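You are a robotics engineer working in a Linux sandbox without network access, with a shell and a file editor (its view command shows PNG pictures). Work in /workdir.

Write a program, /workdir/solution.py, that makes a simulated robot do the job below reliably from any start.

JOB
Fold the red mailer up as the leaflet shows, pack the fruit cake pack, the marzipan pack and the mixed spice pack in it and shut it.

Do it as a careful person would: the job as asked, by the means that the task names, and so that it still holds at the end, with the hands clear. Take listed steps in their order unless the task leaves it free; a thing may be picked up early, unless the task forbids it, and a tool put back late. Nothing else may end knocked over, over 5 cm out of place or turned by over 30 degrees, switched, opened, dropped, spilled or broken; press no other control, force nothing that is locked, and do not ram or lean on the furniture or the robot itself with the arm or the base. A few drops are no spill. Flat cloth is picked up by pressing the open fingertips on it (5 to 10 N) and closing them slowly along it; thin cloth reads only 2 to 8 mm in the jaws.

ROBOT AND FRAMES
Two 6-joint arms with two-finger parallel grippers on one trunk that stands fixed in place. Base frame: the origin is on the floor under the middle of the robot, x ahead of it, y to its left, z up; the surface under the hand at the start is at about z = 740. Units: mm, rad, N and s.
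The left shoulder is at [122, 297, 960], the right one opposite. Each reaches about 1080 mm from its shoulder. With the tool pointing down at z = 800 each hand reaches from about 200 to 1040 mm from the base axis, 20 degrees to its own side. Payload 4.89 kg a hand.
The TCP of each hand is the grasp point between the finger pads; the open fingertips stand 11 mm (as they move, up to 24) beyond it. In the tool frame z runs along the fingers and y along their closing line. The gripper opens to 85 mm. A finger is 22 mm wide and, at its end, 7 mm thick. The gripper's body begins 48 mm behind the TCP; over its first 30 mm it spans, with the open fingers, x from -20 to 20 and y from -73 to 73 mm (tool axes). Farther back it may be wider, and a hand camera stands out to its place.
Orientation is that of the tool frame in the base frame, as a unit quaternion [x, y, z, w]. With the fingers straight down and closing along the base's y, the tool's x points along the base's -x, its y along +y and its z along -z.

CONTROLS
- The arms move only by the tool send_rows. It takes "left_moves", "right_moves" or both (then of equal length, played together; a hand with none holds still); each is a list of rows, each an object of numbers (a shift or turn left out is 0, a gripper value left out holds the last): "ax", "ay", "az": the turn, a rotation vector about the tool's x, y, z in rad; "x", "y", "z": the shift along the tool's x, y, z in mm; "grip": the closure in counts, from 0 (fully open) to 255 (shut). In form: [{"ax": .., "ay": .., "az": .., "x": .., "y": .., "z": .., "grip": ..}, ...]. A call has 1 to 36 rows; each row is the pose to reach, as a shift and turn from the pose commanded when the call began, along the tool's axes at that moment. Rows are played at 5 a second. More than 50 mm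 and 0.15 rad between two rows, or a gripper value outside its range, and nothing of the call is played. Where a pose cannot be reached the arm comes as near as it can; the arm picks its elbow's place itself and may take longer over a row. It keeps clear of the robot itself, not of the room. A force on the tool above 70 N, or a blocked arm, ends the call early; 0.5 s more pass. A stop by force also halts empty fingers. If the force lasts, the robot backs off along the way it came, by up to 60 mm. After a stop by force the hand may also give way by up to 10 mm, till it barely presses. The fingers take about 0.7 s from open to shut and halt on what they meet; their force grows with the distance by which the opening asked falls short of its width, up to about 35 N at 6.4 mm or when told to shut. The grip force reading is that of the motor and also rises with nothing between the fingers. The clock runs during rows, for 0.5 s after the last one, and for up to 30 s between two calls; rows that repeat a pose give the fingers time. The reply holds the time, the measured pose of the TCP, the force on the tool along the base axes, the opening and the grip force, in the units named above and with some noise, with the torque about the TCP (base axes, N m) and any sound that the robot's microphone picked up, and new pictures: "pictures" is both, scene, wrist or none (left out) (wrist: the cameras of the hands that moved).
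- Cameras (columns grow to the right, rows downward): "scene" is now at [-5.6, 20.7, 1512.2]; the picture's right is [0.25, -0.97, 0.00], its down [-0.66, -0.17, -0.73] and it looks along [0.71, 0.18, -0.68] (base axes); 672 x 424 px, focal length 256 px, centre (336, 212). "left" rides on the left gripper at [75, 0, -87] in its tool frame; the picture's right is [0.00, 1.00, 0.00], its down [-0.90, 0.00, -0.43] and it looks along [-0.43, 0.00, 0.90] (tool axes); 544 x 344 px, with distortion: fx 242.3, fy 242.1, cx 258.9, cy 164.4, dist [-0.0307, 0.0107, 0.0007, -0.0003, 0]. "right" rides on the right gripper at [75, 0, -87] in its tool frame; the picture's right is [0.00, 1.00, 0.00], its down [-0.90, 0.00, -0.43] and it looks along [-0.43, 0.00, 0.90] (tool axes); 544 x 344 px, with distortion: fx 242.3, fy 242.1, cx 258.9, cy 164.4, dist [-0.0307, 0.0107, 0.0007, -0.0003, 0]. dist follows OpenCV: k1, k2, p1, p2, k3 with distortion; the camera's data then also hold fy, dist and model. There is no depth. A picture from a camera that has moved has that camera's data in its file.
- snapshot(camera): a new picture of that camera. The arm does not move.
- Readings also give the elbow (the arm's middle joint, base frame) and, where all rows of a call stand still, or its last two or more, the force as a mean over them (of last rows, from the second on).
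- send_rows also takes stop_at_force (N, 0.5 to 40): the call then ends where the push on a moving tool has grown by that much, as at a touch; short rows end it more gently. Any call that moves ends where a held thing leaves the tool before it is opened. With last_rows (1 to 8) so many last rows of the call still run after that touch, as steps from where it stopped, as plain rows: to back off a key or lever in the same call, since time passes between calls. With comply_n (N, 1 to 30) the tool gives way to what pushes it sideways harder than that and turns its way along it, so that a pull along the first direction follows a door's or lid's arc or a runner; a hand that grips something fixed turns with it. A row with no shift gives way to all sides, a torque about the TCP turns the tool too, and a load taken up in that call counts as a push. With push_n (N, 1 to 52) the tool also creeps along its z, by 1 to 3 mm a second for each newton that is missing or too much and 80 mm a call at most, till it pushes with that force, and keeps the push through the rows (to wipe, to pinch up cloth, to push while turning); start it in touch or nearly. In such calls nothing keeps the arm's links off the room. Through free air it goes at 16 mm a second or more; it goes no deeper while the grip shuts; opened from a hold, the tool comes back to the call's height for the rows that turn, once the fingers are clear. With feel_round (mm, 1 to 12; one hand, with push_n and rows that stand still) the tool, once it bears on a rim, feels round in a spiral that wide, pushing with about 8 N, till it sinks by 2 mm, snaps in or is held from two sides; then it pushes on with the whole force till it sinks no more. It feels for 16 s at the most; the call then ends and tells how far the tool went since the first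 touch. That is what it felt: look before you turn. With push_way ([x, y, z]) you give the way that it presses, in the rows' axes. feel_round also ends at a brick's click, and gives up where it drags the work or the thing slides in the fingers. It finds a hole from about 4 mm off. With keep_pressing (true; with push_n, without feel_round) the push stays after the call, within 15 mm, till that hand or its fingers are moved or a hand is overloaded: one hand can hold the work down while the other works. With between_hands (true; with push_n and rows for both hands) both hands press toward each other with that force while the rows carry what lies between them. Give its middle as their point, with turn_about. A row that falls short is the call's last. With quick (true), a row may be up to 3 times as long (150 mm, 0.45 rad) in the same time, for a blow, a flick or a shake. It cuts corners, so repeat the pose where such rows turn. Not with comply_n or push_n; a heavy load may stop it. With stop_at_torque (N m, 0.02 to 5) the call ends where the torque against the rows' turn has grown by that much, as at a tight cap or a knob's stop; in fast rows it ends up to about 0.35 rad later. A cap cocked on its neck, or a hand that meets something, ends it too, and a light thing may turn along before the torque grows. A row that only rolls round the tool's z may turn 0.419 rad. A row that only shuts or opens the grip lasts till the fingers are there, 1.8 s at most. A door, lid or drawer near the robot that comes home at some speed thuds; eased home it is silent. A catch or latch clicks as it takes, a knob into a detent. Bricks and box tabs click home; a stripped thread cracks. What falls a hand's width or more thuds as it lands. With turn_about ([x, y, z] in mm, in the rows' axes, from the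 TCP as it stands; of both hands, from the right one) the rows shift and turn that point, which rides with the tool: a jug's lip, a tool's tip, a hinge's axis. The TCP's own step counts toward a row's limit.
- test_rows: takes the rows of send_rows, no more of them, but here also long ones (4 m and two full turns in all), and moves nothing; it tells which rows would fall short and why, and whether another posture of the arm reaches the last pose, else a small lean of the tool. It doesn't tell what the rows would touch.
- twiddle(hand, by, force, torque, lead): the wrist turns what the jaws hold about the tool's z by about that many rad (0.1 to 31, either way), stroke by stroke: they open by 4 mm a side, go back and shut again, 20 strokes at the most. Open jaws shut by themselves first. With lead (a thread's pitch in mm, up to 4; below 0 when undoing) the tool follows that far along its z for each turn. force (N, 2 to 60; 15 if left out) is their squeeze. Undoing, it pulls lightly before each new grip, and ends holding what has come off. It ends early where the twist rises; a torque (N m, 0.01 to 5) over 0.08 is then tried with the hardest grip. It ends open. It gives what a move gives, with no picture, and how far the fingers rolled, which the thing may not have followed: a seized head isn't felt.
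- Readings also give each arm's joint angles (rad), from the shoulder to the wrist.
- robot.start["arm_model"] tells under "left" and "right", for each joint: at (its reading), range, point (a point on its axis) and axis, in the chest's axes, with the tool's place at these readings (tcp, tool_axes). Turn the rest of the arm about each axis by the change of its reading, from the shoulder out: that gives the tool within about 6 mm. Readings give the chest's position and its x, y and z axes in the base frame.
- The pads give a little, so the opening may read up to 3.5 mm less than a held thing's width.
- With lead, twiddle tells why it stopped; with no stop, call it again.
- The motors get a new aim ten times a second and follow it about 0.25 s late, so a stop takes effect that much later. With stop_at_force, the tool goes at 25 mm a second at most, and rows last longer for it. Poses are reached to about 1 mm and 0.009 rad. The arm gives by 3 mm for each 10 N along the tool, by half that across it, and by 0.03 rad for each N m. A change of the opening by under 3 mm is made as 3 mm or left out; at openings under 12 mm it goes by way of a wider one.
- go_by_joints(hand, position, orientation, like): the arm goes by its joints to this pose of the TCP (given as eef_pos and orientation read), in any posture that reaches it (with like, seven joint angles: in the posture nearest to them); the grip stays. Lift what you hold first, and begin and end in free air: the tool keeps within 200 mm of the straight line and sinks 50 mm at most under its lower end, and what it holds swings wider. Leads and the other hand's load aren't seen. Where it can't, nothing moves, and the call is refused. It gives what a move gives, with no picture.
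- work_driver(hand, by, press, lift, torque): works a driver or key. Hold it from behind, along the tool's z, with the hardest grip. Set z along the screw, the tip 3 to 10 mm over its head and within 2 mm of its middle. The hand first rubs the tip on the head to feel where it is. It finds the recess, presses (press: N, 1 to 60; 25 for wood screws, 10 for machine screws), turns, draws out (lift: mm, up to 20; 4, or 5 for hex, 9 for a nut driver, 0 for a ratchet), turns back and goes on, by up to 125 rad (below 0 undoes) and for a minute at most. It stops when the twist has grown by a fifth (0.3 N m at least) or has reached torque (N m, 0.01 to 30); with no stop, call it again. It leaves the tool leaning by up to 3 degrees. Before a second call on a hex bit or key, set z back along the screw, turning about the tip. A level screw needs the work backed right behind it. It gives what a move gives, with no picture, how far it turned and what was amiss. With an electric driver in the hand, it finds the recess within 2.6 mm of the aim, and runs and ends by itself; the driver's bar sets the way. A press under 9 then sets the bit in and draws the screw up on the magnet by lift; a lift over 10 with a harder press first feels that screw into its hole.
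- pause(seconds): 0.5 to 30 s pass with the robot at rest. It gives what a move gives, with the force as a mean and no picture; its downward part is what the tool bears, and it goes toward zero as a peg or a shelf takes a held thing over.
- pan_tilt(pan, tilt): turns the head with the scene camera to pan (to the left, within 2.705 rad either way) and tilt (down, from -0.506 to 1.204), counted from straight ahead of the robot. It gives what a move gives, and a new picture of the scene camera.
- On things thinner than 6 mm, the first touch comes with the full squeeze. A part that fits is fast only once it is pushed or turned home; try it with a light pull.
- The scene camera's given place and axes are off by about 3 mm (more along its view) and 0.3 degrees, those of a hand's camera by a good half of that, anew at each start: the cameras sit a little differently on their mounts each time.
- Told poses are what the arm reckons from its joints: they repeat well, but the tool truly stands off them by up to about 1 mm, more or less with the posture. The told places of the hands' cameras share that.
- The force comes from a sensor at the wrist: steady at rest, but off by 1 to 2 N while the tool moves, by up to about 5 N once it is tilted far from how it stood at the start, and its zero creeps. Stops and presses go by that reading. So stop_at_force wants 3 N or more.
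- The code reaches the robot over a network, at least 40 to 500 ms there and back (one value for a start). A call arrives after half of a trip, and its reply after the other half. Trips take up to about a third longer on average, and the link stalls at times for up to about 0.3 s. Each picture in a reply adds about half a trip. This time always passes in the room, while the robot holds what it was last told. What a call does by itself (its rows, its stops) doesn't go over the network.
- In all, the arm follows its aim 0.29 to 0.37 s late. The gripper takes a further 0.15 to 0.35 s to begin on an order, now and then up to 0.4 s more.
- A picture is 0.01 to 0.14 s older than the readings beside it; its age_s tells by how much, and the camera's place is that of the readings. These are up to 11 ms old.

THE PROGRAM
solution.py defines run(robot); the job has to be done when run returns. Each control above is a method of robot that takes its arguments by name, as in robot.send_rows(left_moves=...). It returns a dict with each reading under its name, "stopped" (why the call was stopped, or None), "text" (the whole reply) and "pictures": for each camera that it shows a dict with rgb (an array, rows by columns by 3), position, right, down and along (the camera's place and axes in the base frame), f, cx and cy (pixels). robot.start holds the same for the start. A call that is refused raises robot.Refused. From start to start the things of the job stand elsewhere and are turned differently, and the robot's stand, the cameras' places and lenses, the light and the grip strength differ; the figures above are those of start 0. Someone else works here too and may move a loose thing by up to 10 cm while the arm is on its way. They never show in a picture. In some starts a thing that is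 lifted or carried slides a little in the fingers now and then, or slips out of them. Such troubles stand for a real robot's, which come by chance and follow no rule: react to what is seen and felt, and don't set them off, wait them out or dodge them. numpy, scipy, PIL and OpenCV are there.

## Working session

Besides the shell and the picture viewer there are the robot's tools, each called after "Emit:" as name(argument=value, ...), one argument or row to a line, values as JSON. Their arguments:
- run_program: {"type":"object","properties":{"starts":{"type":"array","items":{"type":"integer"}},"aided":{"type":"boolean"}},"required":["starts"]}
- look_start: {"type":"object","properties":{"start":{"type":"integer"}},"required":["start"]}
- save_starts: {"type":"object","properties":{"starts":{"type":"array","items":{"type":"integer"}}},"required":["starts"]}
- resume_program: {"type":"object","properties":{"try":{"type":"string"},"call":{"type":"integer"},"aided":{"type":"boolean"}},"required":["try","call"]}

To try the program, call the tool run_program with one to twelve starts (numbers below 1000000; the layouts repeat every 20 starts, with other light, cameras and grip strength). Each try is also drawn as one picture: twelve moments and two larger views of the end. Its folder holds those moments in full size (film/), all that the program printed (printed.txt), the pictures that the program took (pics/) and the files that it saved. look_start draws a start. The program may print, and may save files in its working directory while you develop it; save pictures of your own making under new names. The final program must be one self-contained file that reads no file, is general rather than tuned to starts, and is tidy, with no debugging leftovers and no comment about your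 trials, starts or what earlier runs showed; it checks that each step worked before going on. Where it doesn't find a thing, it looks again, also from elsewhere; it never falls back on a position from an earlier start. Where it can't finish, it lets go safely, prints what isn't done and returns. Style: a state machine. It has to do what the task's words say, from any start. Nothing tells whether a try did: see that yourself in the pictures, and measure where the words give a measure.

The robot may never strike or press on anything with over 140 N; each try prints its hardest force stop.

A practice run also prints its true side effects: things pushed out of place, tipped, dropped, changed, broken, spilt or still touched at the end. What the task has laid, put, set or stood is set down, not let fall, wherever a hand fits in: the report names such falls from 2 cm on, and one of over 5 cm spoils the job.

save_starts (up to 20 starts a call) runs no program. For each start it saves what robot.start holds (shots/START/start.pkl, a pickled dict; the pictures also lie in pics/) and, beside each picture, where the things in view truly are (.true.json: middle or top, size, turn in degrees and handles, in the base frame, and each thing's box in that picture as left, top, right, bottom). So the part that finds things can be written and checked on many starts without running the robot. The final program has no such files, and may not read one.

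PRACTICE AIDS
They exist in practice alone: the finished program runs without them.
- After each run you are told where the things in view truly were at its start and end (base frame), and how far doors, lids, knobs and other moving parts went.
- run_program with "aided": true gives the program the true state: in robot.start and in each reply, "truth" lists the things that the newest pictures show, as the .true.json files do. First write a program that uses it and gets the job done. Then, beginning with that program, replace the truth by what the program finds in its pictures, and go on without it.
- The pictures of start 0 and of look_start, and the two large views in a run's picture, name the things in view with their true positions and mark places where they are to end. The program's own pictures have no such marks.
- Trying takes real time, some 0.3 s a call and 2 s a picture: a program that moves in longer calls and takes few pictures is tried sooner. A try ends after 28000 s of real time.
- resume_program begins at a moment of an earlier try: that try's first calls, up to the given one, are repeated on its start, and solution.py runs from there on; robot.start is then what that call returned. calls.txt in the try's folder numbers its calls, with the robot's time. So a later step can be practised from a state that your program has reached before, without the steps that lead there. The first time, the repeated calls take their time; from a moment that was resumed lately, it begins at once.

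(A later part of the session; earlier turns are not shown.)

```bash
cd /workdir && cat src/e_fold.py src/g_lid.py
```

```text
# Angle of the back wall, and how far from its crease the finger bears.
BACK_PATH = ((26, 180), (48, 172), (62, 150), (74, 105), (86, 60), (98, 46), (112, 46), (126, 46), (140, 46), (153, 46))
# Angle of an ear, how far its wall gives, and the tilt and swing of the tool.
EAR_PATH = ((0, 0, 45, 0), (25, 5, 45, 0), (50, 8, 45, 0), (75, 8, 42, 5), (100, 4, 38, 10), (120, -3, 34, 15),
            (140, -7, 30, 20), (158, -9, 28, 22))
# Distances of the inner and the outer pad from the middle of the mailer, and their height.
ROLL_PATH = ((180, 240, 86), (135, 195, 97), (100, 160, 106), (86, 146, 110), (65, 125, 97), (59, 119, 75),
             (57.5, 115, 61.5), (59, 110, 52), (61, 103, 41), (66, 98, 30), (72, 97, 23), (78, 96, 17))


class Folder(Workplace):
    """The moves that fold the mailer into a tray."""

    def holding(self, hand, box, u, v, tilt):
        """Pose for pressing on the base, leaning to the hand's own side."""
        for swing in (0, 15, 30, 45):
            out = turn(UP, -swing * side_of(hand)) @ own_side(hand)
            pose = Pose(box.at(u, v, CARD + FACE * np.sin(np.radians(tilt))), leaning(out, tilt), SHUT)
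            if self.suits(hand, pose, 0.5):
                return pose
        return None

    def bear_down(self, hand, pose, force, way=-UP):
        """Presses on from just above the pose and keeps pressing."""
        self.rig.push(hand, way, force, keep_pressing=True, dwell=1)
        if abs(self.rig.measured(hand).tip[2] - pose.tip[2]) > 9:
            raise Setback(f"the {hand} hand did not come down on the mailer")

    def hold(self, hand, pose, force):
        if pose is None:
            raise Setback(f"the {hand} hand cannot reach the mailer")
        rig = self.rig
        rig.reach(hand, *rig.route(hand, pose.backed(130).moved(UP * 20), 0), pose.moved(UP * 20), pose.moved(UP * 4))
        self.bear_down(hand, pose, force)

    def hold_base(self, hand):
        self.hold(hand, self.holding(hand, self.box, side_of(hand) * 22, -3, 35), 25)

    def let_go(self, hand):
        self.rig.reach(hand, self.rig.aim[hand].moved(UP * 35), step=20)
        self.rig.reach(hand, self.rig.aim[hand].backed(130))

    def prise(self, hand, hinge, out, length, axes, force):
        """Lifts a flat flap by the friction on its edge until its crease takes a set, and comes down before the edge."""
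        rig = self.rig
        start = Pose(hinge + out * (length + FACE + 6), axes, SHUT)
        rig.reach(hand, *rig.route(hand, start.moved(UP * 15), 120), start.moved(UP * 3))
        if lookup(self.table.inside, start.tip) > 25:
            rig.push(hand, -UP, 5, dwell=3)
            start = rig.aim[hand].moved(UP * 0.6)
        rig.move(hand, start)
        rig.push(hand, -out, 6, dwell=5)
        rig.push(hand, -out, force, dwell=8)
        for low, high in ((0, 12), (12, 32), (32, 54)):
            now = rig.aim[hand].moved(-arc(length, out, low))
            rig.push(hand, -arc(1.0, out, low * 1.4), force,
                     *[now.moved(arc(length, out, angle)) for angle in np.linspace(low, high, 7)[1:]])
        rig.reach(hand, Pose((*start.tip[:2], rig.aim[hand].tip[2]), axes).moved(out * 8), start.moved(UP * 12 + out * 8))

    def front_wall_plan(self, box):
        """The hand that folds the front wall, its axes, and the other hand's pose. None if they cannot reach."""
        out = box.way(0, -1)
        for hand in HANDS:
            sign = 1.0 if box.way(1, 0) @ own_side(hand) > 0 else -1.0
            holder = out @ own_side(hand) > -0.3 and self.holding(other(hand), box, -22 * sign, 30, 45)
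            if not holder or level(holder.axes[:, 2]) @ out < -0.26:
                continue
            for camera in (out, -out):
                places = ((-22 * sign, -140, 0), (35 * sign, -140, 0), (35 * sign, -28, 45))
                if all(self.suits(hand, Pose(box.at(*place), tool(camera))) for place in places) and self.pinches([box]):
                    return hand, tool(camera), holder
        return None

    def fold_front_wall(self, hand, axes):
        rig, box, out = self.rig, self.box, self.box.way(0, -1)
        side = box.way(1, 0) @ own_side(hand)
        hinge = box.at(40 * side, -HALF_WIDTH)
        line = [(66, 3), (54, 3), (47, 14), (38, 24), (20, 34), (0, 38)]
        path = [Pose(hinge + out * (ahead + FACE) + UP * height, axes, SHUT) for ahead, height in line]
        bend = [box.folded({"front wall": angle}).point("front wall", 40 * side, -HALF_WIDTH - 44)
                for angle in (105, 122, 140, 158)]
        path += [Pose(point + out * (FACE + 1) + UP, axes) for point in bend]
        if box.folds["front wall"] < 16:
            self.prise(hand, box.at(-22 * np.sign(side), -HALF_WIDTH), out, 57.3, axes, 16)
        else:
            rig.reach(hand, *rig.route(hand, path[0].moved(UP * 10), 120))
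        rig.move(hand, *path, step=15)
        rig.wait(4.0)
        rig.reach(hand, *path[-2:-7:-1], path[-6].moved(out * 15 + UP * 60))

    def drag(self, shift):
        """Draws the flat mailer along by pressing on it. It follows the finger about half way."""
        rig, home = self.rig, level(self.rig.arm["left"].foot - self.box.centre)
        pose = Pose(self.box.at(0, 45, CARD + FACE * np.sin(np.radians(25))) - shift / 2, tool(home, home, 25), SHUT)
        self.hold("left", pose, 14)
        rig.push("left", -UP, 14, rig.aim["left"].moved(2 * shift), step=12)
        self.let_go("left")

    def pinches(self, stages):
        """Poses in which the left hand takes the mailer by its front wall through these places, if it can."""
        arm = self.rig.arm["left"]

        def pinch(stage, sign, tilt=0.0, lift=0.0):
            pose = Pose(stage.at(0, -HALF_WIDTH, 18), tool(stage.way(sign, 0)))
            return pose.turned(stage.at(0, -HALF_WIDTH), stage.way(1, 0), tilt).moved(UP * lift)

        for sign in (1, -1):
            path = [pinch(stages[0], sign), pinch(stages[0], sign, 0, 1), *(pinch(stage, sign, 24, 9) for stage in stages),
                    pinch(stages[-1], sign, 8, 3), pinch(stages[-1], sign)]
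            if all(arm.reaches(pose) for pose in path) and np.abs(np.diff([arm.solve(p)[-1] for p in path])).max() < 2:
                return path
        return None

    def take_front_wall(self, pose):
        rig, box = self.rig, self.box
        above = pose.moved(box.way(0, -1) * 32 * np.cos(np.radians(box.folds["front wall"]))).gripping(counts(56))
        rig.reach("left", *rig.route("left", above.moved(UP * 70), 240), above.moved(UP * 52))
        if not rig.move("left", above.moved(UP * 20), pose, stop_at_force=8):
            raise Setback("the fingers did not get over the front wall")
        rig.move("left", pose.gripping(SHUT), dwell=4, loose=True)
        if not 0.8 < rig.width("left") < 7:
            raise Setback("the front wall is not in the fingers")

    def leave_front_wall(self):
        now = self.rig.aim["left"].gripping(counts(50))
        away = now.moved(self.box.way(0, -1) * 6)
        self.rig.reach("left", now, away, away, away.moved(UP * 80), loose=True)

    def carry(self, stages):
        """Carries the mailer by its front wall through as many of these places as the wrist allows."""
        for count in range(len(stages), 1, -1):
            path = self.pinches(stages[:count])
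            if path:
                break
        else:
            raise Trouble("the left hand cannot carry the mailer")
        self.take_front_wall(path[0])
        try:
            self.rig.move("left", *path[1:], step=25, swing=0.11)
        finally:    # if it slips out, it lies where the hand is
            now = self.rig.measured("left")
            turning = bearing(now.axes[:, 0]) - bearing(path[0].axes[:, 0])
            centre = now.tip * (1, 1, 0) + turn(UP, turning) @ (self.box.centre - path[0].tip * (1, 1, 0))
            self.box = self.box.placed(centre, self.box.yaw + turning)
        self.leave_front_wall()

    def crease_back_wall(self):
        """The right hand pins the back wall while the left one lifts the base against it."""
        rig, box = self.rig, self.box
        out, across = box.way(0, 1), box.way(1, 0)
        front, back = (box.at(0, v, CARD / 2) for v in (-HALF_WIDTH, HALF_WIDTH))
        self.take_front_wall(Pose(box.at(0, -HALF_WIDTH, 18), tool(across)))
        self.hold("right", Pose(box.at(0, 104, CARD + FACE * np.sin(np.radians(50))), tool(out, out, 50), SHUT), 30)
        start = rig.aim["left"]
        path = [start.turned(front, across, angle * 0.65).turned(back, across, -angle) for angle in range(0, 85, 7)]
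        rig.move("left", *path, step=20)
        rig.wait(4.0)
        rig.move("left", *path[-2:6:-1], step=25)
        self.let_go("right")
        rig.reach("right", rig.aim["right"].moved(out * 110))
        rig.move("left", *path[6::-1], step=25)
        self.leave_front_wall()

    def fold_back_wall(self):
        """Presses the back wall over from behind, beginning at the lid."""
        rig, box, out = self.rig, self.box, self.box.way(0, 1)
        axes = tool(out, out, 50)
        path = [box.folded({"back wall": angle, "lid": 0.0}).touching("back wall", 0, HALF_WIDTH + radius, axes)
                for angle, radius in BACK_PATH]
        rig.reach("right", *rig.route("right", Pose(box.at(0, 300, 70), axes, SHUT), 200))
        self.hold("left", self.holding("left", box, 0, -3, 31), 35)
        rig.move("right", *path, step=12)
        rig.wait(4.0)
        rig.reach("right", *path[-2:-6:-1], path[-5].moved(out * 45), path[-5].moved(out * 150 + UP * 40), step=25)
        self.let_go("left")

    def fold_ear(self, hand, end):
        """Folds an ear well past square, so that it springs back to square."""
        rig, box, side = self.rig, self.box, side_of(hand)
        ear, wall, sign = f"{hand} {end} ear", f"{end} wall", 1.0 if end == "back" else -1.0
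        out, path = box.way(side, 0), []
        for angle, give, tilt, swing in EAR_PATH:
            axes = leaning(turn(UP, -swing * side * (end == "back")) @ out, tilt)
            bent = box.folded({ear: angle, wall: box.folds[wall] + give})
            path.append(bent.touching(ear, side * 131, sign * (HALF_WIDTH + 22), axes))
        outside = path[0].moved(box.way(0, sign) * 34 - out * 6).gripping(SHUT)
        rig.reach(hand, outside.moved(out * 60 + UP * 70), outside.moved(out * 25), outside)
        rig.move(hand, *path, step=15)
        rig.wait(4.0)
        rig.reach(hand, *path[-2:2:-1], path[3].moved(out * 50 + UP * 20), step=25)

    def raise_side(self, hand):
        """Stands an outer wall up against the ears."""
        rig, box, side = self.rig, self.box, side_of(hand)
        out, hinge = box.way(side, 0), box.at(side * HALF_LENGTH, 0)
        axes = leaning(out, 45)
        path = [Pose(hinge + out * ahead + UP * 9.5, axes, SHUT) for ahead in (140, 89)]
        path += [Pose(hinge + UP * CARD / 2 + arc(82, out, angle) - axes[:, 0] * FACE, axes) for angle in range(24, 106, 9)]
        if box.point(f"{hand} inner wall", side * 212.7, 0)[2] < TABLE + 13:
            self.prise(hand, hinge + out * WALL_HEIGHT, out, 61.2, tool(-out), 11)
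        rig.reach(hand, path[0])
        rig.move(hand, *path[1:], step=9)
        rig.wait(2.0)
        rig.reach(hand, *path[-2:-6:-1], path[-5].moved(out * 35), path[-5].moved(out * 70 + UP * 60), step=25)

    def square_walls(self, hand):
        """Bears on both ears of one side and draws them together, which stands the front and back walls up."""
        rig, box, side = self.rig, self.box, side_of(hand)
        pose = Pose(box.at(side * 88, 0, 66 - draw_back(80)), tool(box.way(-side, 0)), counts(80))
        rig.reach(hand, *rig.route(hand, pose.moved(UP * 25), 200))
        rig.reach(hand, pose.moved(UP * 4), pose, dwell=2, loose=True)
        rig.push(hand, -UP, 10, dwell=2, loose=True)
        rig.push(hand, -UP, 18, rig.aim[hand].gripping(counts(66)), dwell=2, keep_pressing=True, loose=True)

    def straddle(self, hand, inner, outer, height):
        """Pose, leaning to the front, with the pads that far from the middle and their low corners that high."""
        box, opening = self.box, outer - inner
        axes = tool(box.way(0, -1), box.way(0, -1), 40)
        corner = box.at(side_of(hand) * (inner + outer) / 2, 20, height)
        return Pose(corner - FACE * axes[:, 0] + axes[:, 2] * draw_back(opening), axes, counts(opening))

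    def roll_side(self, hand, squared):
        """Rolls an inner wall over the ears and presses it down until its tabs click. Tells whether they did.

        The hand then keeps hold of the wall. If the other hand has `squared` the walls, it eases off for the press,
        because the wall's top does not get past a back wall that leans in.
        """
        rig, clicks = self.rig, self.rig.clicks
        path = [self.straddle(hand, *stage) for stage in ROLL_PATH]
        rig.reach(hand, *rig.route(hand, path[0], 170))
        rig.move(hand, *path[1:4], step=12, loose=True)
        rig.move(hand, *path[4:], step=5, loose=True)
        for height, ease in ((12, 13), (8, 4), (14, -9), (8, 5), (11, -13), (8, 11)):
            pinch = self.straddle(hand, 86.5, 93.5, height)
            rig.move(hand, pinch.gripping(SHUT), dwell=7, loose=True)
            rig.move(hand, pinch.gripping(counts(16)), dwell=2, loose=True)
            if squared:
                rig.move(other(hand), rig.aim[other(hand)].moved(UP * ease), step=3, dwell=4, loose=True)
            rig.move(hand, pinch, dwell=4, loose=True)
            rig.push(hand, -UP, 52, dwell=6, loose=True)
            if rig.clicks == clicks:
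                rig.move(hand, rig.aim[hand].moved(-UP * 6), step=2, dwell=6, loose=True)
            if rig.clicks > clicks:
                rig.push(hand, -UP, 42, rig.aim[hand].gripping(counts(14)), dwell=8, loose=True)    # seats the wall's top
                rig.push(hand, -UP, 15, rig.aim[hand].gripping(SHUT), keep_pressing=True, dwell=3, loose=True)
                return True
            rig.reach(hand, rig.aim[hand].moved(UP * 40).gripping(counts(26)), step=12, dwell=2, loose=True)
        return False

    def release(self, hand, opening):
        rig = self.rig
        rig.move(hand, rig.aim[hand].moved(UP * 2).gripping(counts(opening)), dwell=3, loose=True)
        rig.reach(hand, rig.measured(hand).backed(30).moved(UP * 70), loose=True)


# Place of the fingertips along the lid and before it, their opening, and how far the lid gives.
SQUEEZE_PATH = ((122, 26, 56, 0), (100, 26, 56, 1), (88, 28, 56, 2), (74, 30, 54, 2), (63, 29, 40, 4), (52, 18.5, 21, 5))


class Closer(Folder):
    """The moves that fold the lid's flaps and shut the mailer."""

    def steady(self, hand):
        """Presses on the top of a side wall, clear of the lid's way."""
        rig, box, side = self.rig, self.box, side_of(hand)
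        out = box.way(side, 0)
        axes = tool(out, out, 25)
        pose = Pose(box.at(side * HALF_LENGTH, -8, WALL_HEIGHT + CARD) + axes[:, 0] * 3, axes, SHUT)
        rig.reach(hand, *rig.route(hand, pose.backed(60), 170), pose.backed(6))
        self.bear_down(hand, pose, 38, unit(-UP - out * 0.25))

    def hold_floor(self, hand):
        """Presses on the floor of the tray, leaning out over the side wall."""
        rig, box, side = self.rig, self.box, side_of(hand)
        pose = Pose(box.at(-side * 8, -12, CARD + 3), tool(box.way(0, -1), box.way(side, 0), 22), SHUT)
        rig.reach(hand, *rig.route(hand, pose.backed(90), 190), pose.backed(15), pose.moved(UP * 4))
        self.bear_down(hand, pose, 32)

    def fork(self, hand, wide, path):
        """Slips the fingers over a flap, and takes it through the poses with a little play."""
        rig = self.rig
        rig.reach(hand, *rig.route(hand, wide.backed(55), wide.tip[2] + 70 - TABLE))
        rig.move(hand, wide, step=25)
        rig.move(hand, wide.towards(path[0], 0.5).gripping(counts(28)), *[path[0].gripping(counts(14))] * 2, path[0],
                 dwell=3, step=15, loose=True)
        rig.move(hand, *path[1:], step=20, swing=0.11, loose=True)
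        rig.wait(3.0)
        back = len(path) // 2
        rig.move(hand, *path[-2:back - 1:-1], loose=True)
        wide = path[back].gripping(counts(36))
        rig.reach(hand, wide, wide, wide, wide.backed(55), loose=True)

    def swing_wing(self, hand):
        """Swings a wing of the lid to just past square."""
        box, side, wing = self.box, side_of(hand), f"{hand} lid wing"
        path = []
        for angle in np.linspace(0, 110, 9):
            stage = box.folded({"back wall": 90, "lid": -10, wing: angle})
            across, along = stage.frame(wing)[0].T[:2]
            fingers, camera = (side * across * np.cos(a) + along * np.sin(a) for a in np.radians((215, -55)))
            path.append(Pose(stage.point(wing, side * 103, 184), aiming(fingers, camera), counts(6)))
        self.fork(hand, Pose(box.point(wing, side * 103, 188), path[0].axes, counts(55)), path)

    def squeeze_wing(self, hand):
        """Squeezes a wing against the lid, so that it springs back nearly to square."""
        rig, box, side = self.rig, self.box, side_of(hand)
        path = []
        for u, front, opening, give in SQUEEZE_PATH:
            stage = box.folded({"lid": box.folds["lid"] + give})
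            along, ahead = box.folded({"back wall": 90, "lid": -12}).frame("lid")[0].T[1:]
            fingers = turn(ahead, side * 25) @ box.way(-side, 0)
            tip = stage.point("lid", side * u, 178) + ahead * (front - opening / 2) + fingers * draw_back(opening)
            path.append(Pose(tip, aiming(fingers, -along), counts(opening)))
        rig.reach(hand, *rig.route(hand, path[0].backed(20), 0), path[0])
        rig.move(hand, *path[1:], step=9, loose=True)
        rig.wait(4.0)
        wide = path[-1].gripping(counts(66))
        rig.reach(hand, wide, wide, wide.backed(90), step=25, loose=True)

    def fold_tuck(self, hand):
        """Swings the tuck flap forwards, pushing the lid back meanwhile."""
        box, side = self.box, side_of(hand)
        rest, path = box.folds["lid"] + box.folds["back wall"] - 90, []
        for pitch in np.linspace(0, 84, 9):
            lid = rest + (-32 - rest) * pitch / 84
            stage = box.folded({"back wall": 90, "lid": lid, "tuck flap": pitch - lid})
            axes = turn(box.way(1, 0), pitch) @ tool(box.way(side, 0))
            path.append(Pose(stage.point("tuck flap", side * 46, 250), axes, counts(6)))
        self.fork(hand, Pose(box.point("tuck flap", side * 46, 257), path[0].axes, counts(60)), path)

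    def astride(self, hand, rear, front):
        """Pose with the fingertips at two points, one before the other."""
        y = unit(front - rear)
        x = self.box.way(side_of(hand), 0)
        z = np.cross(x, y)
        z *= -np.sign(z[2])
        opening = np.linalg.norm(front - rear)
        return Pose((rear + front) / 2 + z * draw_back(opening), np.column_stack([x, np.cross(z, x), z]), counts(opening))

    def close_lid(self, hand):
        """Brings the lid down with one finger while the other steers the tuck flap in behind the front wall."""
        rig, box, u = self.rig, self.box, -side_of(hand) * 18
        rest, ahead = np.clip(box.folds["tuck flap"], 45, 75), box.way(0, -1)

        def outside(lid, name, v, gap=0.0, tuck=0.0):
            stage = box.folded({"lid": lid, "tuck flap": tuck})
            return stage.point(name, u, v) - stage.frame(name)[0][:, 2] * (CARD / 2 + gap)

        def wide(lid, rise):
            rear = outside(lid, "lid", 215)
            return self.astride(hand, rear, rear + arc(80, ahead, rise))

        clear = min(box.folds["lid"] - 12, 30)
        path = [wide(clear, max(14, clear))] + [wide(lid, rise) for lid, rise in ((8, 10), (20, 22), (30, 30)) if lid > clear]
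        for lid, tuck, v, gap in ((40, rest, 265, 12), (47, rest + 4, 265, 1), (50, 80, 265, 0), (52, 97, 265, 0),
                                  (55, 114, 263, 0), (62, 114, 259, 0), (67, 113, 254, 0), (73, 107, 250, 0)):
            path.append(self.astride(hand, outside(lid, "lid", 210, 1), outside(lid, "tuck flap", v, gap, tuck)))
        rig.reach(hand, *rig.route(hand, path[0].moved(UP * 60), 260))
        rig.move(hand, *path, step=12, swing=0.1, loose=True)
        rear = [outside(lid, "lid", 212) for lid in (75, 78, 84, 90)]
        rig.move(hand, *[self.astride(hand, point, point + arc(opening, ahead, rise))
                         for point, opening, rise in zip(rear, (44, 50, 50, 50), (-20, -5, 0, 0))], step=5, loose=True)
        rig.wait(3.0)
        rig.reach(hand, rig.aim[hand].moved(UP * 50), loose=True)

    def press_lid(self, hand):
        """Presses the lid home. Tells whether it went down level with the walls."""
        rig, box = self.rig, self.box
        pose = Pose(box.at(0, -38, WALL_HEIGHT + 10), tool(box.way(side_of(hand), 0)), SHUT)
        rig.reach(hand, *rig.route(hand, pose.moved(UP * 70), 0), dwell=2)
        rig.move(hand, pose, step=8)
        rig.push(hand, -UP, 16, dwell=20)
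        height = rig.measured(hand).tip[2] - TABLE
        rig.reach(hand, pose.moved(UP * 90))
        return height < WALL_HEIGHT + 7
```

```bash
cd /workdir && cat src/f_pack.py; cat dev/mk.sh dev/res.sh
```

```text
# For each pack: where it is set down in the mailer, where it is pushed from there, and its turn.
STOWAGE = {SPICE: ((24, -12), (56, -12), 90), MARZIPAN: ((-14, 0), (-14, 32), 0), CAKE: ((-23, -15), (-23, -15), 0)}
# Other places that the fingers get at, for when a pack has fallen into the mailer and lies in the way.
SPARE_STOWAGE = [((u, v), (u, v), crosswise) for crosswise in (0, 90) for u in range(-28, 29, 7) for v in (-2, 3)]


class Grasp:
    """A way to hold a pack: where the camera points seen from its length, and the tilt towards the camera."""

    def __init__(self, hand, camera, tilt):
        self.hand, self.camera, self.tilt = hand, camera, tilt

    def span(self, pack):
        return pack.size[1] if self.camera % 180 == 0 else pack.size[0]

    def opening(self, pack):
        return min(85.0, self.span(pack) + 26)

    def height(self, pack):
        """How far above the pack's underside the fingertips stand. The cake is held high, to clear the front wall."""
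        return (19.0 if pack.name == CAKE and not self.tilt else 6.0) + FACE * np.sin(np.radians(self.tilt))

    def pose(self, pack):
        """The pose in which the fingertips stand beside the pack."""
        camera, height = heading(pack.yaw + self.camera), self.height(pack)
        axes = tool(camera, camera, self.tilt)
        tips = pack.foot + UP * height - camera * np.tan(np.radians(self.tilt)) * (pack.size[2] - height) / 2
        return Pose(tips + axes[:, 2] * draw_back(self.span(pack)), axes)


class Packer(Workplace):
    """The moves that handle the packs."""

    def grasps(self, pack, for_packing=False):
        """The grasps that the arms can take, the better ones first."""
        hands = sorted(HANDS, key=lambda hand: np.linalg.norm(self.rig.arm[hand].foot - pack.foot))
        ways = [(0, 180)] if for_packing or pack.name == CAKE else [(0, 180), (90, 270)]
        neighbours = room(footprint([other_pack.sheets()[0][0] for other_pack in self.packs.values()
                                     if other_pack.name != pack.name]) == 0)
        walls = room(footprint([corners for corners in self.box.corners() if corners[:, 2].max() > TABLE + 35]) == 0)
        for tilt in (0,) if for_packing else (0, 20, 32, 42):
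            for cameras in ways:
                for hand in hands:
                    home = self.rig.arm[hand].foot - pack.foot
                    grasp = Grasp(hand, max(cameras, key=lambda angle: heading(pack.yaw + angle) @ home), tilt)
                    pose = grasp.pose(pack)
                    fingers, knuckles = ([pose.tip + pose.axes[:, 1] * sign * (grasp.opening(pack) / 2 + out)
                                          for sign in (1, -1)] for out in (4, 22))
                    if min(lookup(neighbours, fingers).min(), lookup(walls, knuckles).min()) >= 15 and all(
                            self.suits(hand, pose.moved(UP * lift), bend) for lift, bend in ((0, 0.35), (70, 0.2))):
                        yield grasp

    def close_look(self, name, grasp):
        """Finds a pack again from right above it."""
        before, clearance = self.packs[name], 240 if self.box.folds["back wall"] > 20 else 130
        for height in (110, 190):
            hover = self.rig.arm[grasp.hand].raised(grasp.pose(before), TABLE + height)
            views = self.look({grasp.hand: hover.gripping(counts(grasp.opening(before)))}, clearance, "wrist")
            if self.spot_pack(name, views, before.foot):
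                break
            clearance = 0
        else:
            self.search(name)
            raise Setback(f"the {name} was not where it had been")
        pack = self.packs[name]
        pack.yaw = before.yaw + wrap(pack.yaw - before.yaw, 180)
        if np.linalg.norm(pack.foot - before.foot) > 30 or abs(pack.yaw - before.yaw) > 25:
            raise Setback(f"the {name} has been moved")
        return pack

    def take(self, name, grasp):
        """Picks a pack up gently."""
        rig, hand = self.rig, grasp.hand
        self.make_way(other(hand))
        pack = self.close_look(name, grasp)
        pose, span = grasp.pose(pack), grasp.span(pack)
        rig.move(hand, pose.moved(UP * 55), pose.moved(UP * 32))
        if not rig.move(hand, pose, step=8, stop_at_force=5):
            raise Setback(f"the fingers met the {name}")
        rig.move(hand, pose.gripping(counts(span - 2.3)), dwell=5)
        if abs(rig.width(hand) - span) > 3 or rig.reply[hand + "_finger_force"] < 2:
            rig.move(hand, pose.gripping(counts(grasp.opening(pack))), dwell=3)
            raise Setback(f"the {name} is not in the fingers")
        self.held, self.trail = (pack, grasp), []
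        rig.move(hand, pose.moved(UP * 36), step=15)

    def below_hand(self):
        """Where the pack in the hand would stand if it went straight down."""
        pack, grasp = self.held
        now = self.rig.measured(grasp.hand)
        return Pack(pack.name, (*now.tip[:2], TABLE), bearing(now.axes[:, 1]) + 90 - grasp.camera)

    def still_held(self):
        if self.held and self.rig.reply[self.held[1].hand + "_finger_force"] < 1.5:
            self.packs[self.held[0].name], self.held = self.below_hand(), None
        return self.held is not None

    def convey(self, path, **options):
        """Carries the pack through these poses, and keeps them in mind for the way back."""
        pack, grasp = self.held
        self.trail += [self.rig.aim[grasp.hand], *path]
        self.rig.move(grasp.hand, *path, step=35, **options)
        if not self.still_held():
            raise Setback(f"the {pack.name} has slipped out")

    def set_down(self, place, tolerance=14.0):
        """Lowers the pack from over that place until it stands, and lets go of it."""
        rig, grasp = self.rig, self.held[1]
        pose = grasp.pose(place)
        rig.move(grasp.hand, pose.moved(-UP * 0.5), step=5, stop_at_force=4)
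        now = rig.aim[grasp.hand]
        if now.tip[2] > pose.tip[2] + tolerance:
            raise Setback(f"something is under the {place.name}")
        rig.move(grasp.hand, now.gripping(counts(grasp.span(place) + 5)), dwell=3)
        self.held, self.packs[place.name] = None, place
        rig.reach(grasp.hand, now.moved(UP * 30), now.moved(UP * 68), step=25)

    def put_back(self):
        """Takes the pack back the way it came, unless that has failed already, and sets it down."""
        hand, trail, self.trail = self.held[1].hand, self.trail, []
        if trail:
            now, points = self.rig.aim[hand], np.array([pose.tip[:2] for pose in trail])
            gaps = np.linalg.norm(points - now.tip[:2], axis=1)
            leg = np.argmin(gaps[:-1] + gaps[1:] - np.linalg.norm(np.diff(points, axis=0), axis=1))
            self.rig.move(hand, now.moved(UP * max(0.0, trail[leg].tip[2] - now.tip[2])), *trail[leg::-1], step=35)
        self.set_down(self.below_hand(), np.inf)

    def parking(self, pack, grasp, free):
        """The nearest of the free places at which the pack can be set down, and picked up again for packing."""
        arm, free = self.rig.arm[grasp.hand], np.min([free, self.table.inside - 12, self.table.clear - 30], axis=0)
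        free -= pack.radius
        for other_pack in self.packs.values():
            if other_pack.name != pack.name:
                free = np.minimum(free, distance_to(other_pack.foot) - 125)
        cells = PLAN[(free > 0) & (distance_to(arm.foot) < 850) & (distance_to(arm.foot) > 450)][::3]
        costs = (np.linalg.norm(cells - pack.foot[:2], axis=1) + 0.5 * np.linalg.norm(cells - self.spot[:2], axis=1)
                 + 8 * np.maximum(pack.radius + 55 - lookup(self.table.inside, cells), 0))
        for cell in cells[np.argsort(costs)][::5][:60]:
            place = Pack(pack.name, (*cell, TABLE), bearing(arm.foot[:2] - cell) - grasp.camera)
            if self.suits(grasp.hand, grasp.pose(place), 0.5) and any(self.grasps(place, for_packing=True)):
                return place
        return None

    def park(self, name, free):
        """Moves a pack, low over the table, to a place at which the plan of free room has enough of it."""
        for grasp in self.grasps(self.packs[name]):
            place = self.parking(self.packs[name], grasp, free)
            if place:
                self.take(name, grasp)
                above = grasp.pose(place).moved(UP * (36 if self.box.folds["front wall"] < 20 else 70))
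                self.convey(self.rig.route(grasp.hand, above, above.tip[2] - TABLE))
                self.set_down(place)
                return
        raise Trouble(f"the {name} cannot be moved to a free place")

    def pile(self, centre, yaw, length, width):
        """How high the packs in the mailer stand within that rectangle."""
        ring, height = cv2.boxPoints((centre[:2], (length, width), yaw)), TABLE + CARD
        for name in self.packed:
            top = self.packs[name].sheets()[0][0]
            if cv2.intersectConvexConvex(ring, np.float32(top[:, :2]))[0] > 0:
                height = max(height, top[0, 2])
        return height

    def berth(self, name, grasp):
        """The place in the mailer for a pack, and the point to which it is pushed from there."""
        box, (length, width, tall), options = self.box, PACK_SIZES[name], []
        for start, goal, crosswise in [STOWAGE[name], *SPARE_STOWAGE]:
            camera = box.way(0, -1) if crosswise else box.way(side_of(grasp.hand), 0)
            place = Pack(name, box.at(*start), bearing(camera) - grasp.camera)
            floor = place.foot[2] = self.pile(place.foot, place.yaw, length + 4, width + 4)
            borne = all(self.pile(place.foot + 7 * heading(angle), 0, 1, 1) == floor for angle in range(0, 360, 60))
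            fingers = self.pile(place.foot, place.yaw, 2 * FACE + 2, width + 22) < floor + grasp.height(place)
            if borne and fingers and floor + tall < TABLE + WALL_HEIGHT - 3:
                free = self.pile(box.at(*goal), place.yaw, length, width) == floor == TABLE + CARD
                options.append((floor, place, box.at(*goal) if free else place.foot))
        if not options:
            raise Trouble(f"there is no room left for the {name}")
        return min(options, key=lambda option: option[0])[1:]

    def stow(self, grasp, place):
        """Takes a pack round the side of the mailer, under the lid's flaps, and sets it down inside."""
        self.take(place.name, grasp)
        rig, box, hand, pose = self.rig, self.box, grasp.hand, grasp.pose(place)
        (u, v), (far, deep) = box.local(place.foot), box.local(self.packs[place.name].foot)
        side = np.sign(far)

        def over(at_u, at_v, height):
            return pose.moved(box.at(at_u, at_v, height) - place.foot)

        if abs(far) < 230:
            self.convey([rig.aim[hand].moved(box.at(side * 230, deep) - box.at(far, deep))])
        self.convey([*rig.route(hand, over(side * 190, -45, 39), 0), over(side * 165, -45, 80), over(u, -45, 80),
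                     over(u, v, 80)], dwell=1, pictures="wrist")
        shift = self.slide_in_fingers(place, TABLE + 80)
        if np.linalg.norm(shift) > 13:
            raise Setback(f"the {place.name} is not held by its middle")
        rig.move(hand, rig.aim[hand].moved(-shift))
        self.set_down(Pack(place.name, place.foot - shift, place.yaw))
        self.packs[place.name] = place

    def slide_in_fingers(self, place, height):
        """How far the pack, held at that height over its place, sits off the middle of the fingers."""
        seen = find_pack(self.views(), place.name, distance_to(place.foot) < 90, height, place.foot)
        along = heading(place.yaw)
        return along * (0.0 if seen is None else (seen.foot - place.foot) @ along)

    def nudge(self, hand, pack, goal, gap):
        """Pushes a pack along the floor, to where the open fingers would not fit between it and the wall."""
        rig, box = self.rig, self.box
        sideways = abs(heading(pack.yaw) @ box.way(0, 1)) > 0.7
        way = box.way(1, 0) if sideways else box.way(0, 1)
        behind = pack.foot - way * (pack.size[1] / 2 + FACE) + UP * 5
        first = Pose(behind - way * gap, tool(box.way(0, -1)), counts(0 if sideways else 26))
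        last = first.moved(way * (gap + way @ (goal - pack.foot)))
        rig.reach(hand, *[first.moved(UP * 66)] * 4, first.moved(UP * 26))
        if rig.move(hand, first, step=5, stop_at_force=4):
            rig.move(hand, last, last, last.moved(-way * 4), step=7)
            self.packs[pack.name] = Pack(pack.name, goal + UP * CARD, pack.yaw)
        rig.reach(hand, rig.aim[hand].moved(UP * 66), step=25)

    def spot_inside(self, hand, name):
        """Looks into the mailer from straight above. Tells whether the pack is seen there."""
        rig, box, before = self.rig, self.box, self.packs[name]
        now = rig.aim[hand]
        if np.linalg.norm(box.local(now.tip)) < HALF_LENGTH:
            rig.move(hand, now.moved(box.way(0, -1) * max(0.0, box.local(now.tip)[1] + 45)))
        views = self.look({hand: Pose(box.at(0, -45, 170), tool(box.way(side_of(hand), 0)), OPEN)}, 170, "wrist")
        pack = find_pack(views, name, footprint(box.corners()[:1]) > 0, max(before.foot[2], TABLE + CARD), before.foot)
        if pack is None or np.any(np.abs(box.local(pack.foot)) > (HALF_LENGTH - 15, HALF_WIDTH - 10)):
            return False
        self.packs[name] = pack
        return True
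#!/bin/bash
# mk.sh file... : solution.py = sources + dev hooks + the given dev files
cd /workdir; cat src/*.py dev/dbg.py "$@" > solution.py
#!/bin/bash
# res.sh RUN CALL STATE [extra.py] : solution.py that resumes
cd /workdir; cat src/*.py dev/dbg.py $4 > solution.py
echo "RESUME = ($2, '$3', '$(base64 -w0 runs/$1/state_$2.pkl)')" >> solution.py
```

```bash
cd /workdir && cat dev/dbg.py | head -120; python3 -m pyflakes --version 2>&1 | head -1
```

```text
# ---- development harness ----
import sys, time, pickle, base64, zlib, traceback
np.set_printoptions(precision=1, suppress=True, linewidth=200)
FALLBACK, MAX_SETBACKS, STOP_AT, SKIP = False, 6, None, ('run', 'play', 'move', 'reach', 'push', 'wait', 'call', 'send_rows', 'pause', '<module>', 'pan_tilt')
def short(k):
    for a, b in (('red mailer ', ''), ('left ', 'L'), ('right ', 'R'), ('wall top', 'top'), (' wall', ''), ('front ear', 'fe'), ('back ear', 'be'), ('lid wing', 'wing'), (' flap', '')): k = k.replace(a, b)
    return k
class Spy:
    def __init__(s, robot, n=0):
        s.robot, s.start, s.Refused, s.n, s.T, s.shown, s.t, s.fresh = robot, robot.start, robot.Refused, n, {}, {}, 0, set()
        s.f = open('trace.txt', 'w'); s.take(robot.start); s.cpu = time.process_time()
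    def log(s, *a): print(*a, file=s.f, flush=True)
    def take(s, r):
        out = []; s.fresh = set()
        for t in r.get('truth') or []:
            k = t['name']; s.T[k] = t; s.fresh.add(k)
            if 'now' in t:
                if abs(t['now'] - s.shown.get(k, 0)) > 1.5: s.shown[k] = t['now']; out.append(f"{short(k)}={t['now']:.0f}")
            elif k == 'red mailer' or k in PACK_SIZES:
                v = np.r_[t['centre'], t['yaw'], t['tilt']]
                if np.abs(v - s.shown.get(k, 0)).max() > 1.1: s.shown[k] = v; out.insert(0, f"{k.split()[-2 if k in PACK_SIZES else -1][:4]}({' '.join(f'{x:.0f}' for x in v[:4 + (v[4] > 0)])})")
        return ' '.join(out)
    def call(s, name, kw):
        f, names = sys._getframe(2), []
        while f and f.f_code.co_name != 'run':
            if f.f_code.co_name not in SKIP and f.f_code.co_name not in names: names.append(f.f_code.co_name)
            f = f.f_back
        cpu = time.process_time() - s.cpu
        try: r = getattr(s.robot, name)(**kw)
        except s.Refused as e: s.log('REFUSED', e); raise
        s.n += 1; s.t = r['time_s']; s.cpu = time.process_time()
        hands = [h for h in HANDS if h + '_moves' in kw]
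        opt = ''.join(h[0].upper() for h in hands) + str(len(kw[hands[0] + '_moves'])) if hands else name
        if kw.get('pictures') or name == 'pan_tilt': opt += ' pics'
        if 'push_n' in kw: opt += f" p{kw['push_n']:.0f}"
        ex = [re.sub(r'stopped in |; the commanded.*|the ', '', l)[:110] for l in r['text'].split('\n') if l and not l.startswith(('left_', 'right_', 'chest', 'head', 'time_s', 'left joints', 'right joints', 'stops so', 'picture', 'scene', 'left:', 'right:'))]
        F = ' '.join(h[0] + str(np.round(r[h + '_ft_force']).astype(int).tolist()).replace(' ', '') for h in HANDS if np.linalg.norm(r[h + '_ft_force']) > 4.5)
        W = ' '.join(f"w{r[h + '_gripper_width']:.0f}{'/%.1f' % r[h + '_finger_force'] if r[h + '_finger_force'] > 1 else ''} z{Rig.measured(type('X', (), {'reply': r}), h).tip[2] - 740:.0f}" for h in hands[:1])
        s.log(s.n, f'{s.t:.0f}s', '/'.join(names[:2][::-1]), opt, W, F, s.take(r), f'cpu{cpu:.0f}' if cpu > 3 else '', ex or '')
        return r
    def send_rows(s, **kw): return s.call('send_rows', kw)
    def pause(s, **kw): return s.call('pause', kw)
    def pan_tilt(s, **kw): return s.call('pan_tilt', kw)
    def box(s):
        m = s.T['red mailer']
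        return Mailer(vec(*m['centre'][:2], 740), m['yaw'], {k[11:]: t['now'] for k, t in s.T.items() if 'now' in t and 'mailer' in k})
class Abort(Exception): pass
def freeze(job):
    b = job.box
    return dict(table=job.table and vars(job.table), box=b and (b.centre, b.yaw, b.folds), spot=job.spot, packs={k: (p.foot, p.yaw) for k, p in job.packs.items()},
                rest={k: v for k, v in vars(job).items() if k not in ('table', 'box', 'spot', 'packs', 'rig', 'spy', 'held', 'setbacks', 'trail') and not callable(v)}, T=job.spy.T)
def thaw(job, d):
    job.table = Table.__new__(Table); vars(job.table).update(d['table']); job.box = Mailer(*d['box']); job.spot = d['spot']
    job.packs = {k: Pack(k, *v) for k, v in d['packs'].items()}; vars(job).update(d['rest']); job.spy.T = d['T'] | job.spy.T
class Dev(Job):
    def __init__(s, robot, n=0):
        s.spy = Spy(robot, n); super().__init__(s.spy); s.setbacks = 0
        for name in s.STATES: setattr(s, name, s.traced(name, getattr(s, name)))
    def traced(s, name, f):
        def call():
            if name == STOP_AT: raise Abort(name)
            s.spy.log(f'== {name} after call {s.spy.n}')
            open(f'state_{s.spy.n}.pkl', 'wb').write(zlib.compress(pickle.dumps(freeze(s))))
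            try: return f()
            except (Setback, Trouble) as e:
                s.spy.log('!!', name, repr(e)[:200]); s.setbacks += 1
                if s.setbacks > MAX_SETBACKS: raise Abort(repr(e))
                raise
        return call
    def measure(s, views, anywhere=False):
        guess = s.box; exp = dict(s.expected); t0 = time.process_time()
        open(f'fit_{s.spy.n}.pkl', 'wb').write(pickle.dumps((guess.centre, guess.yaw, guess.folds, s.springy, exp, s.spy.T, s.spy.fresh)))
        ok = super().measure(views, anywhere)
        if 'red mailer' not in s.spy.T:
            s.spy.log('   fit', ok, s.box.centre[:2], f'{s.box.yaw:.1f}', {short(k): round(s.box.folds[k]) for k in s.springy}); return ok
        true = s.spy.box(); d = true.local(s.box.centre); a = wrap(s.box.yaw - true.yaw)
        off = {k: (round(s.box.folds[k]), round(true.folds[k])) for k in PANELS if abs(s.box.folds[k] - true.folds[k]) > 4}
        bad = {k: v[1] for k, v in off.items() if abs(v[0] - v[1]) > 12 and 'red mailer ' + k in s.spy.fresh}
        wrong = not ok or np.linalg.norm(d) > 6 or abs(a) > 3 or bad
        s.spy.log('   fit', ok, d, f'{a:.1f}', {short(k) + '?' * ('red mailer ' + k not in s.spy.fresh): v for k, v in off.items()}, f'{time.process_time() - t0:.1f}s', 'WRONG' if wrong else '')
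        if FALLBACK and wrong and (ok or anywhere) and 'red mailer' in s.spy.fresh:
            s.box = s.box.folded(s.expected).placed(true.centre, s.box.yaw - a).folded({k: true.folds[k] for k in PANELS if 'red mailer ' + k in s.spy.fresh})
            s.springy, s.expected = list(dict.fromkeys([*s.springy, *s.expected])), {}
            return True
        return ok
    def report(s, tag, name, pack):
        t = s.spy.T.get(name)
        s.spy.log('  ', tag, name.split()[-2], None if pack is None else (pack.foot[:2] - t['centre'][:2], round(wrap(pack.yaw - t['yaw'], 180), 1)) if t else (pack.foot[:2], round(pack.yaw)),
                  s.box.local(pack.foot) if pack is not None and tag == 'inside' else '')
    def spot_pack(s, name, views, near=None):
        ok = super().spot_pack(name, views, near); s.report('pack', name, s.packs[name] if ok else None); return ok
    def spot_inside(s, hand, name):
        ok = super().spot_inside(hand, name); s.report('inside', name, s.packs[name] if ok else None); return ok
    def slide_in_fingers(s, place, height):
        d = super().slide_in_fingers(place, height); t = s.spy.T.get(place.name); a = heading(place.yaw)
        s.spy.log('   slide', f'{d @ a:.1f}', t and f"true {(vec(*t['centre']) - place.foot) @ a:.1f}"); return d
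def run(robot):
    job = Dev(robot, RESUME[0] if 'RESUME' in globals() else 0)
    try:
        if 'RESUME' in globals():
            thaw(job, pickle.loads(zlib.decompress(base64.b64decode(RESUME[2])))); job.run(RESUME[1])
        else: job.run()
    except Abort as e: print('abort', e)
    except Exception: print(traceback.format_exc()[-900:]); job.spy.log(traceback.format_exc())
    print('calls', job.spy.n, 'time', job.spy.t)
python3.13: No module named pyflakes
```

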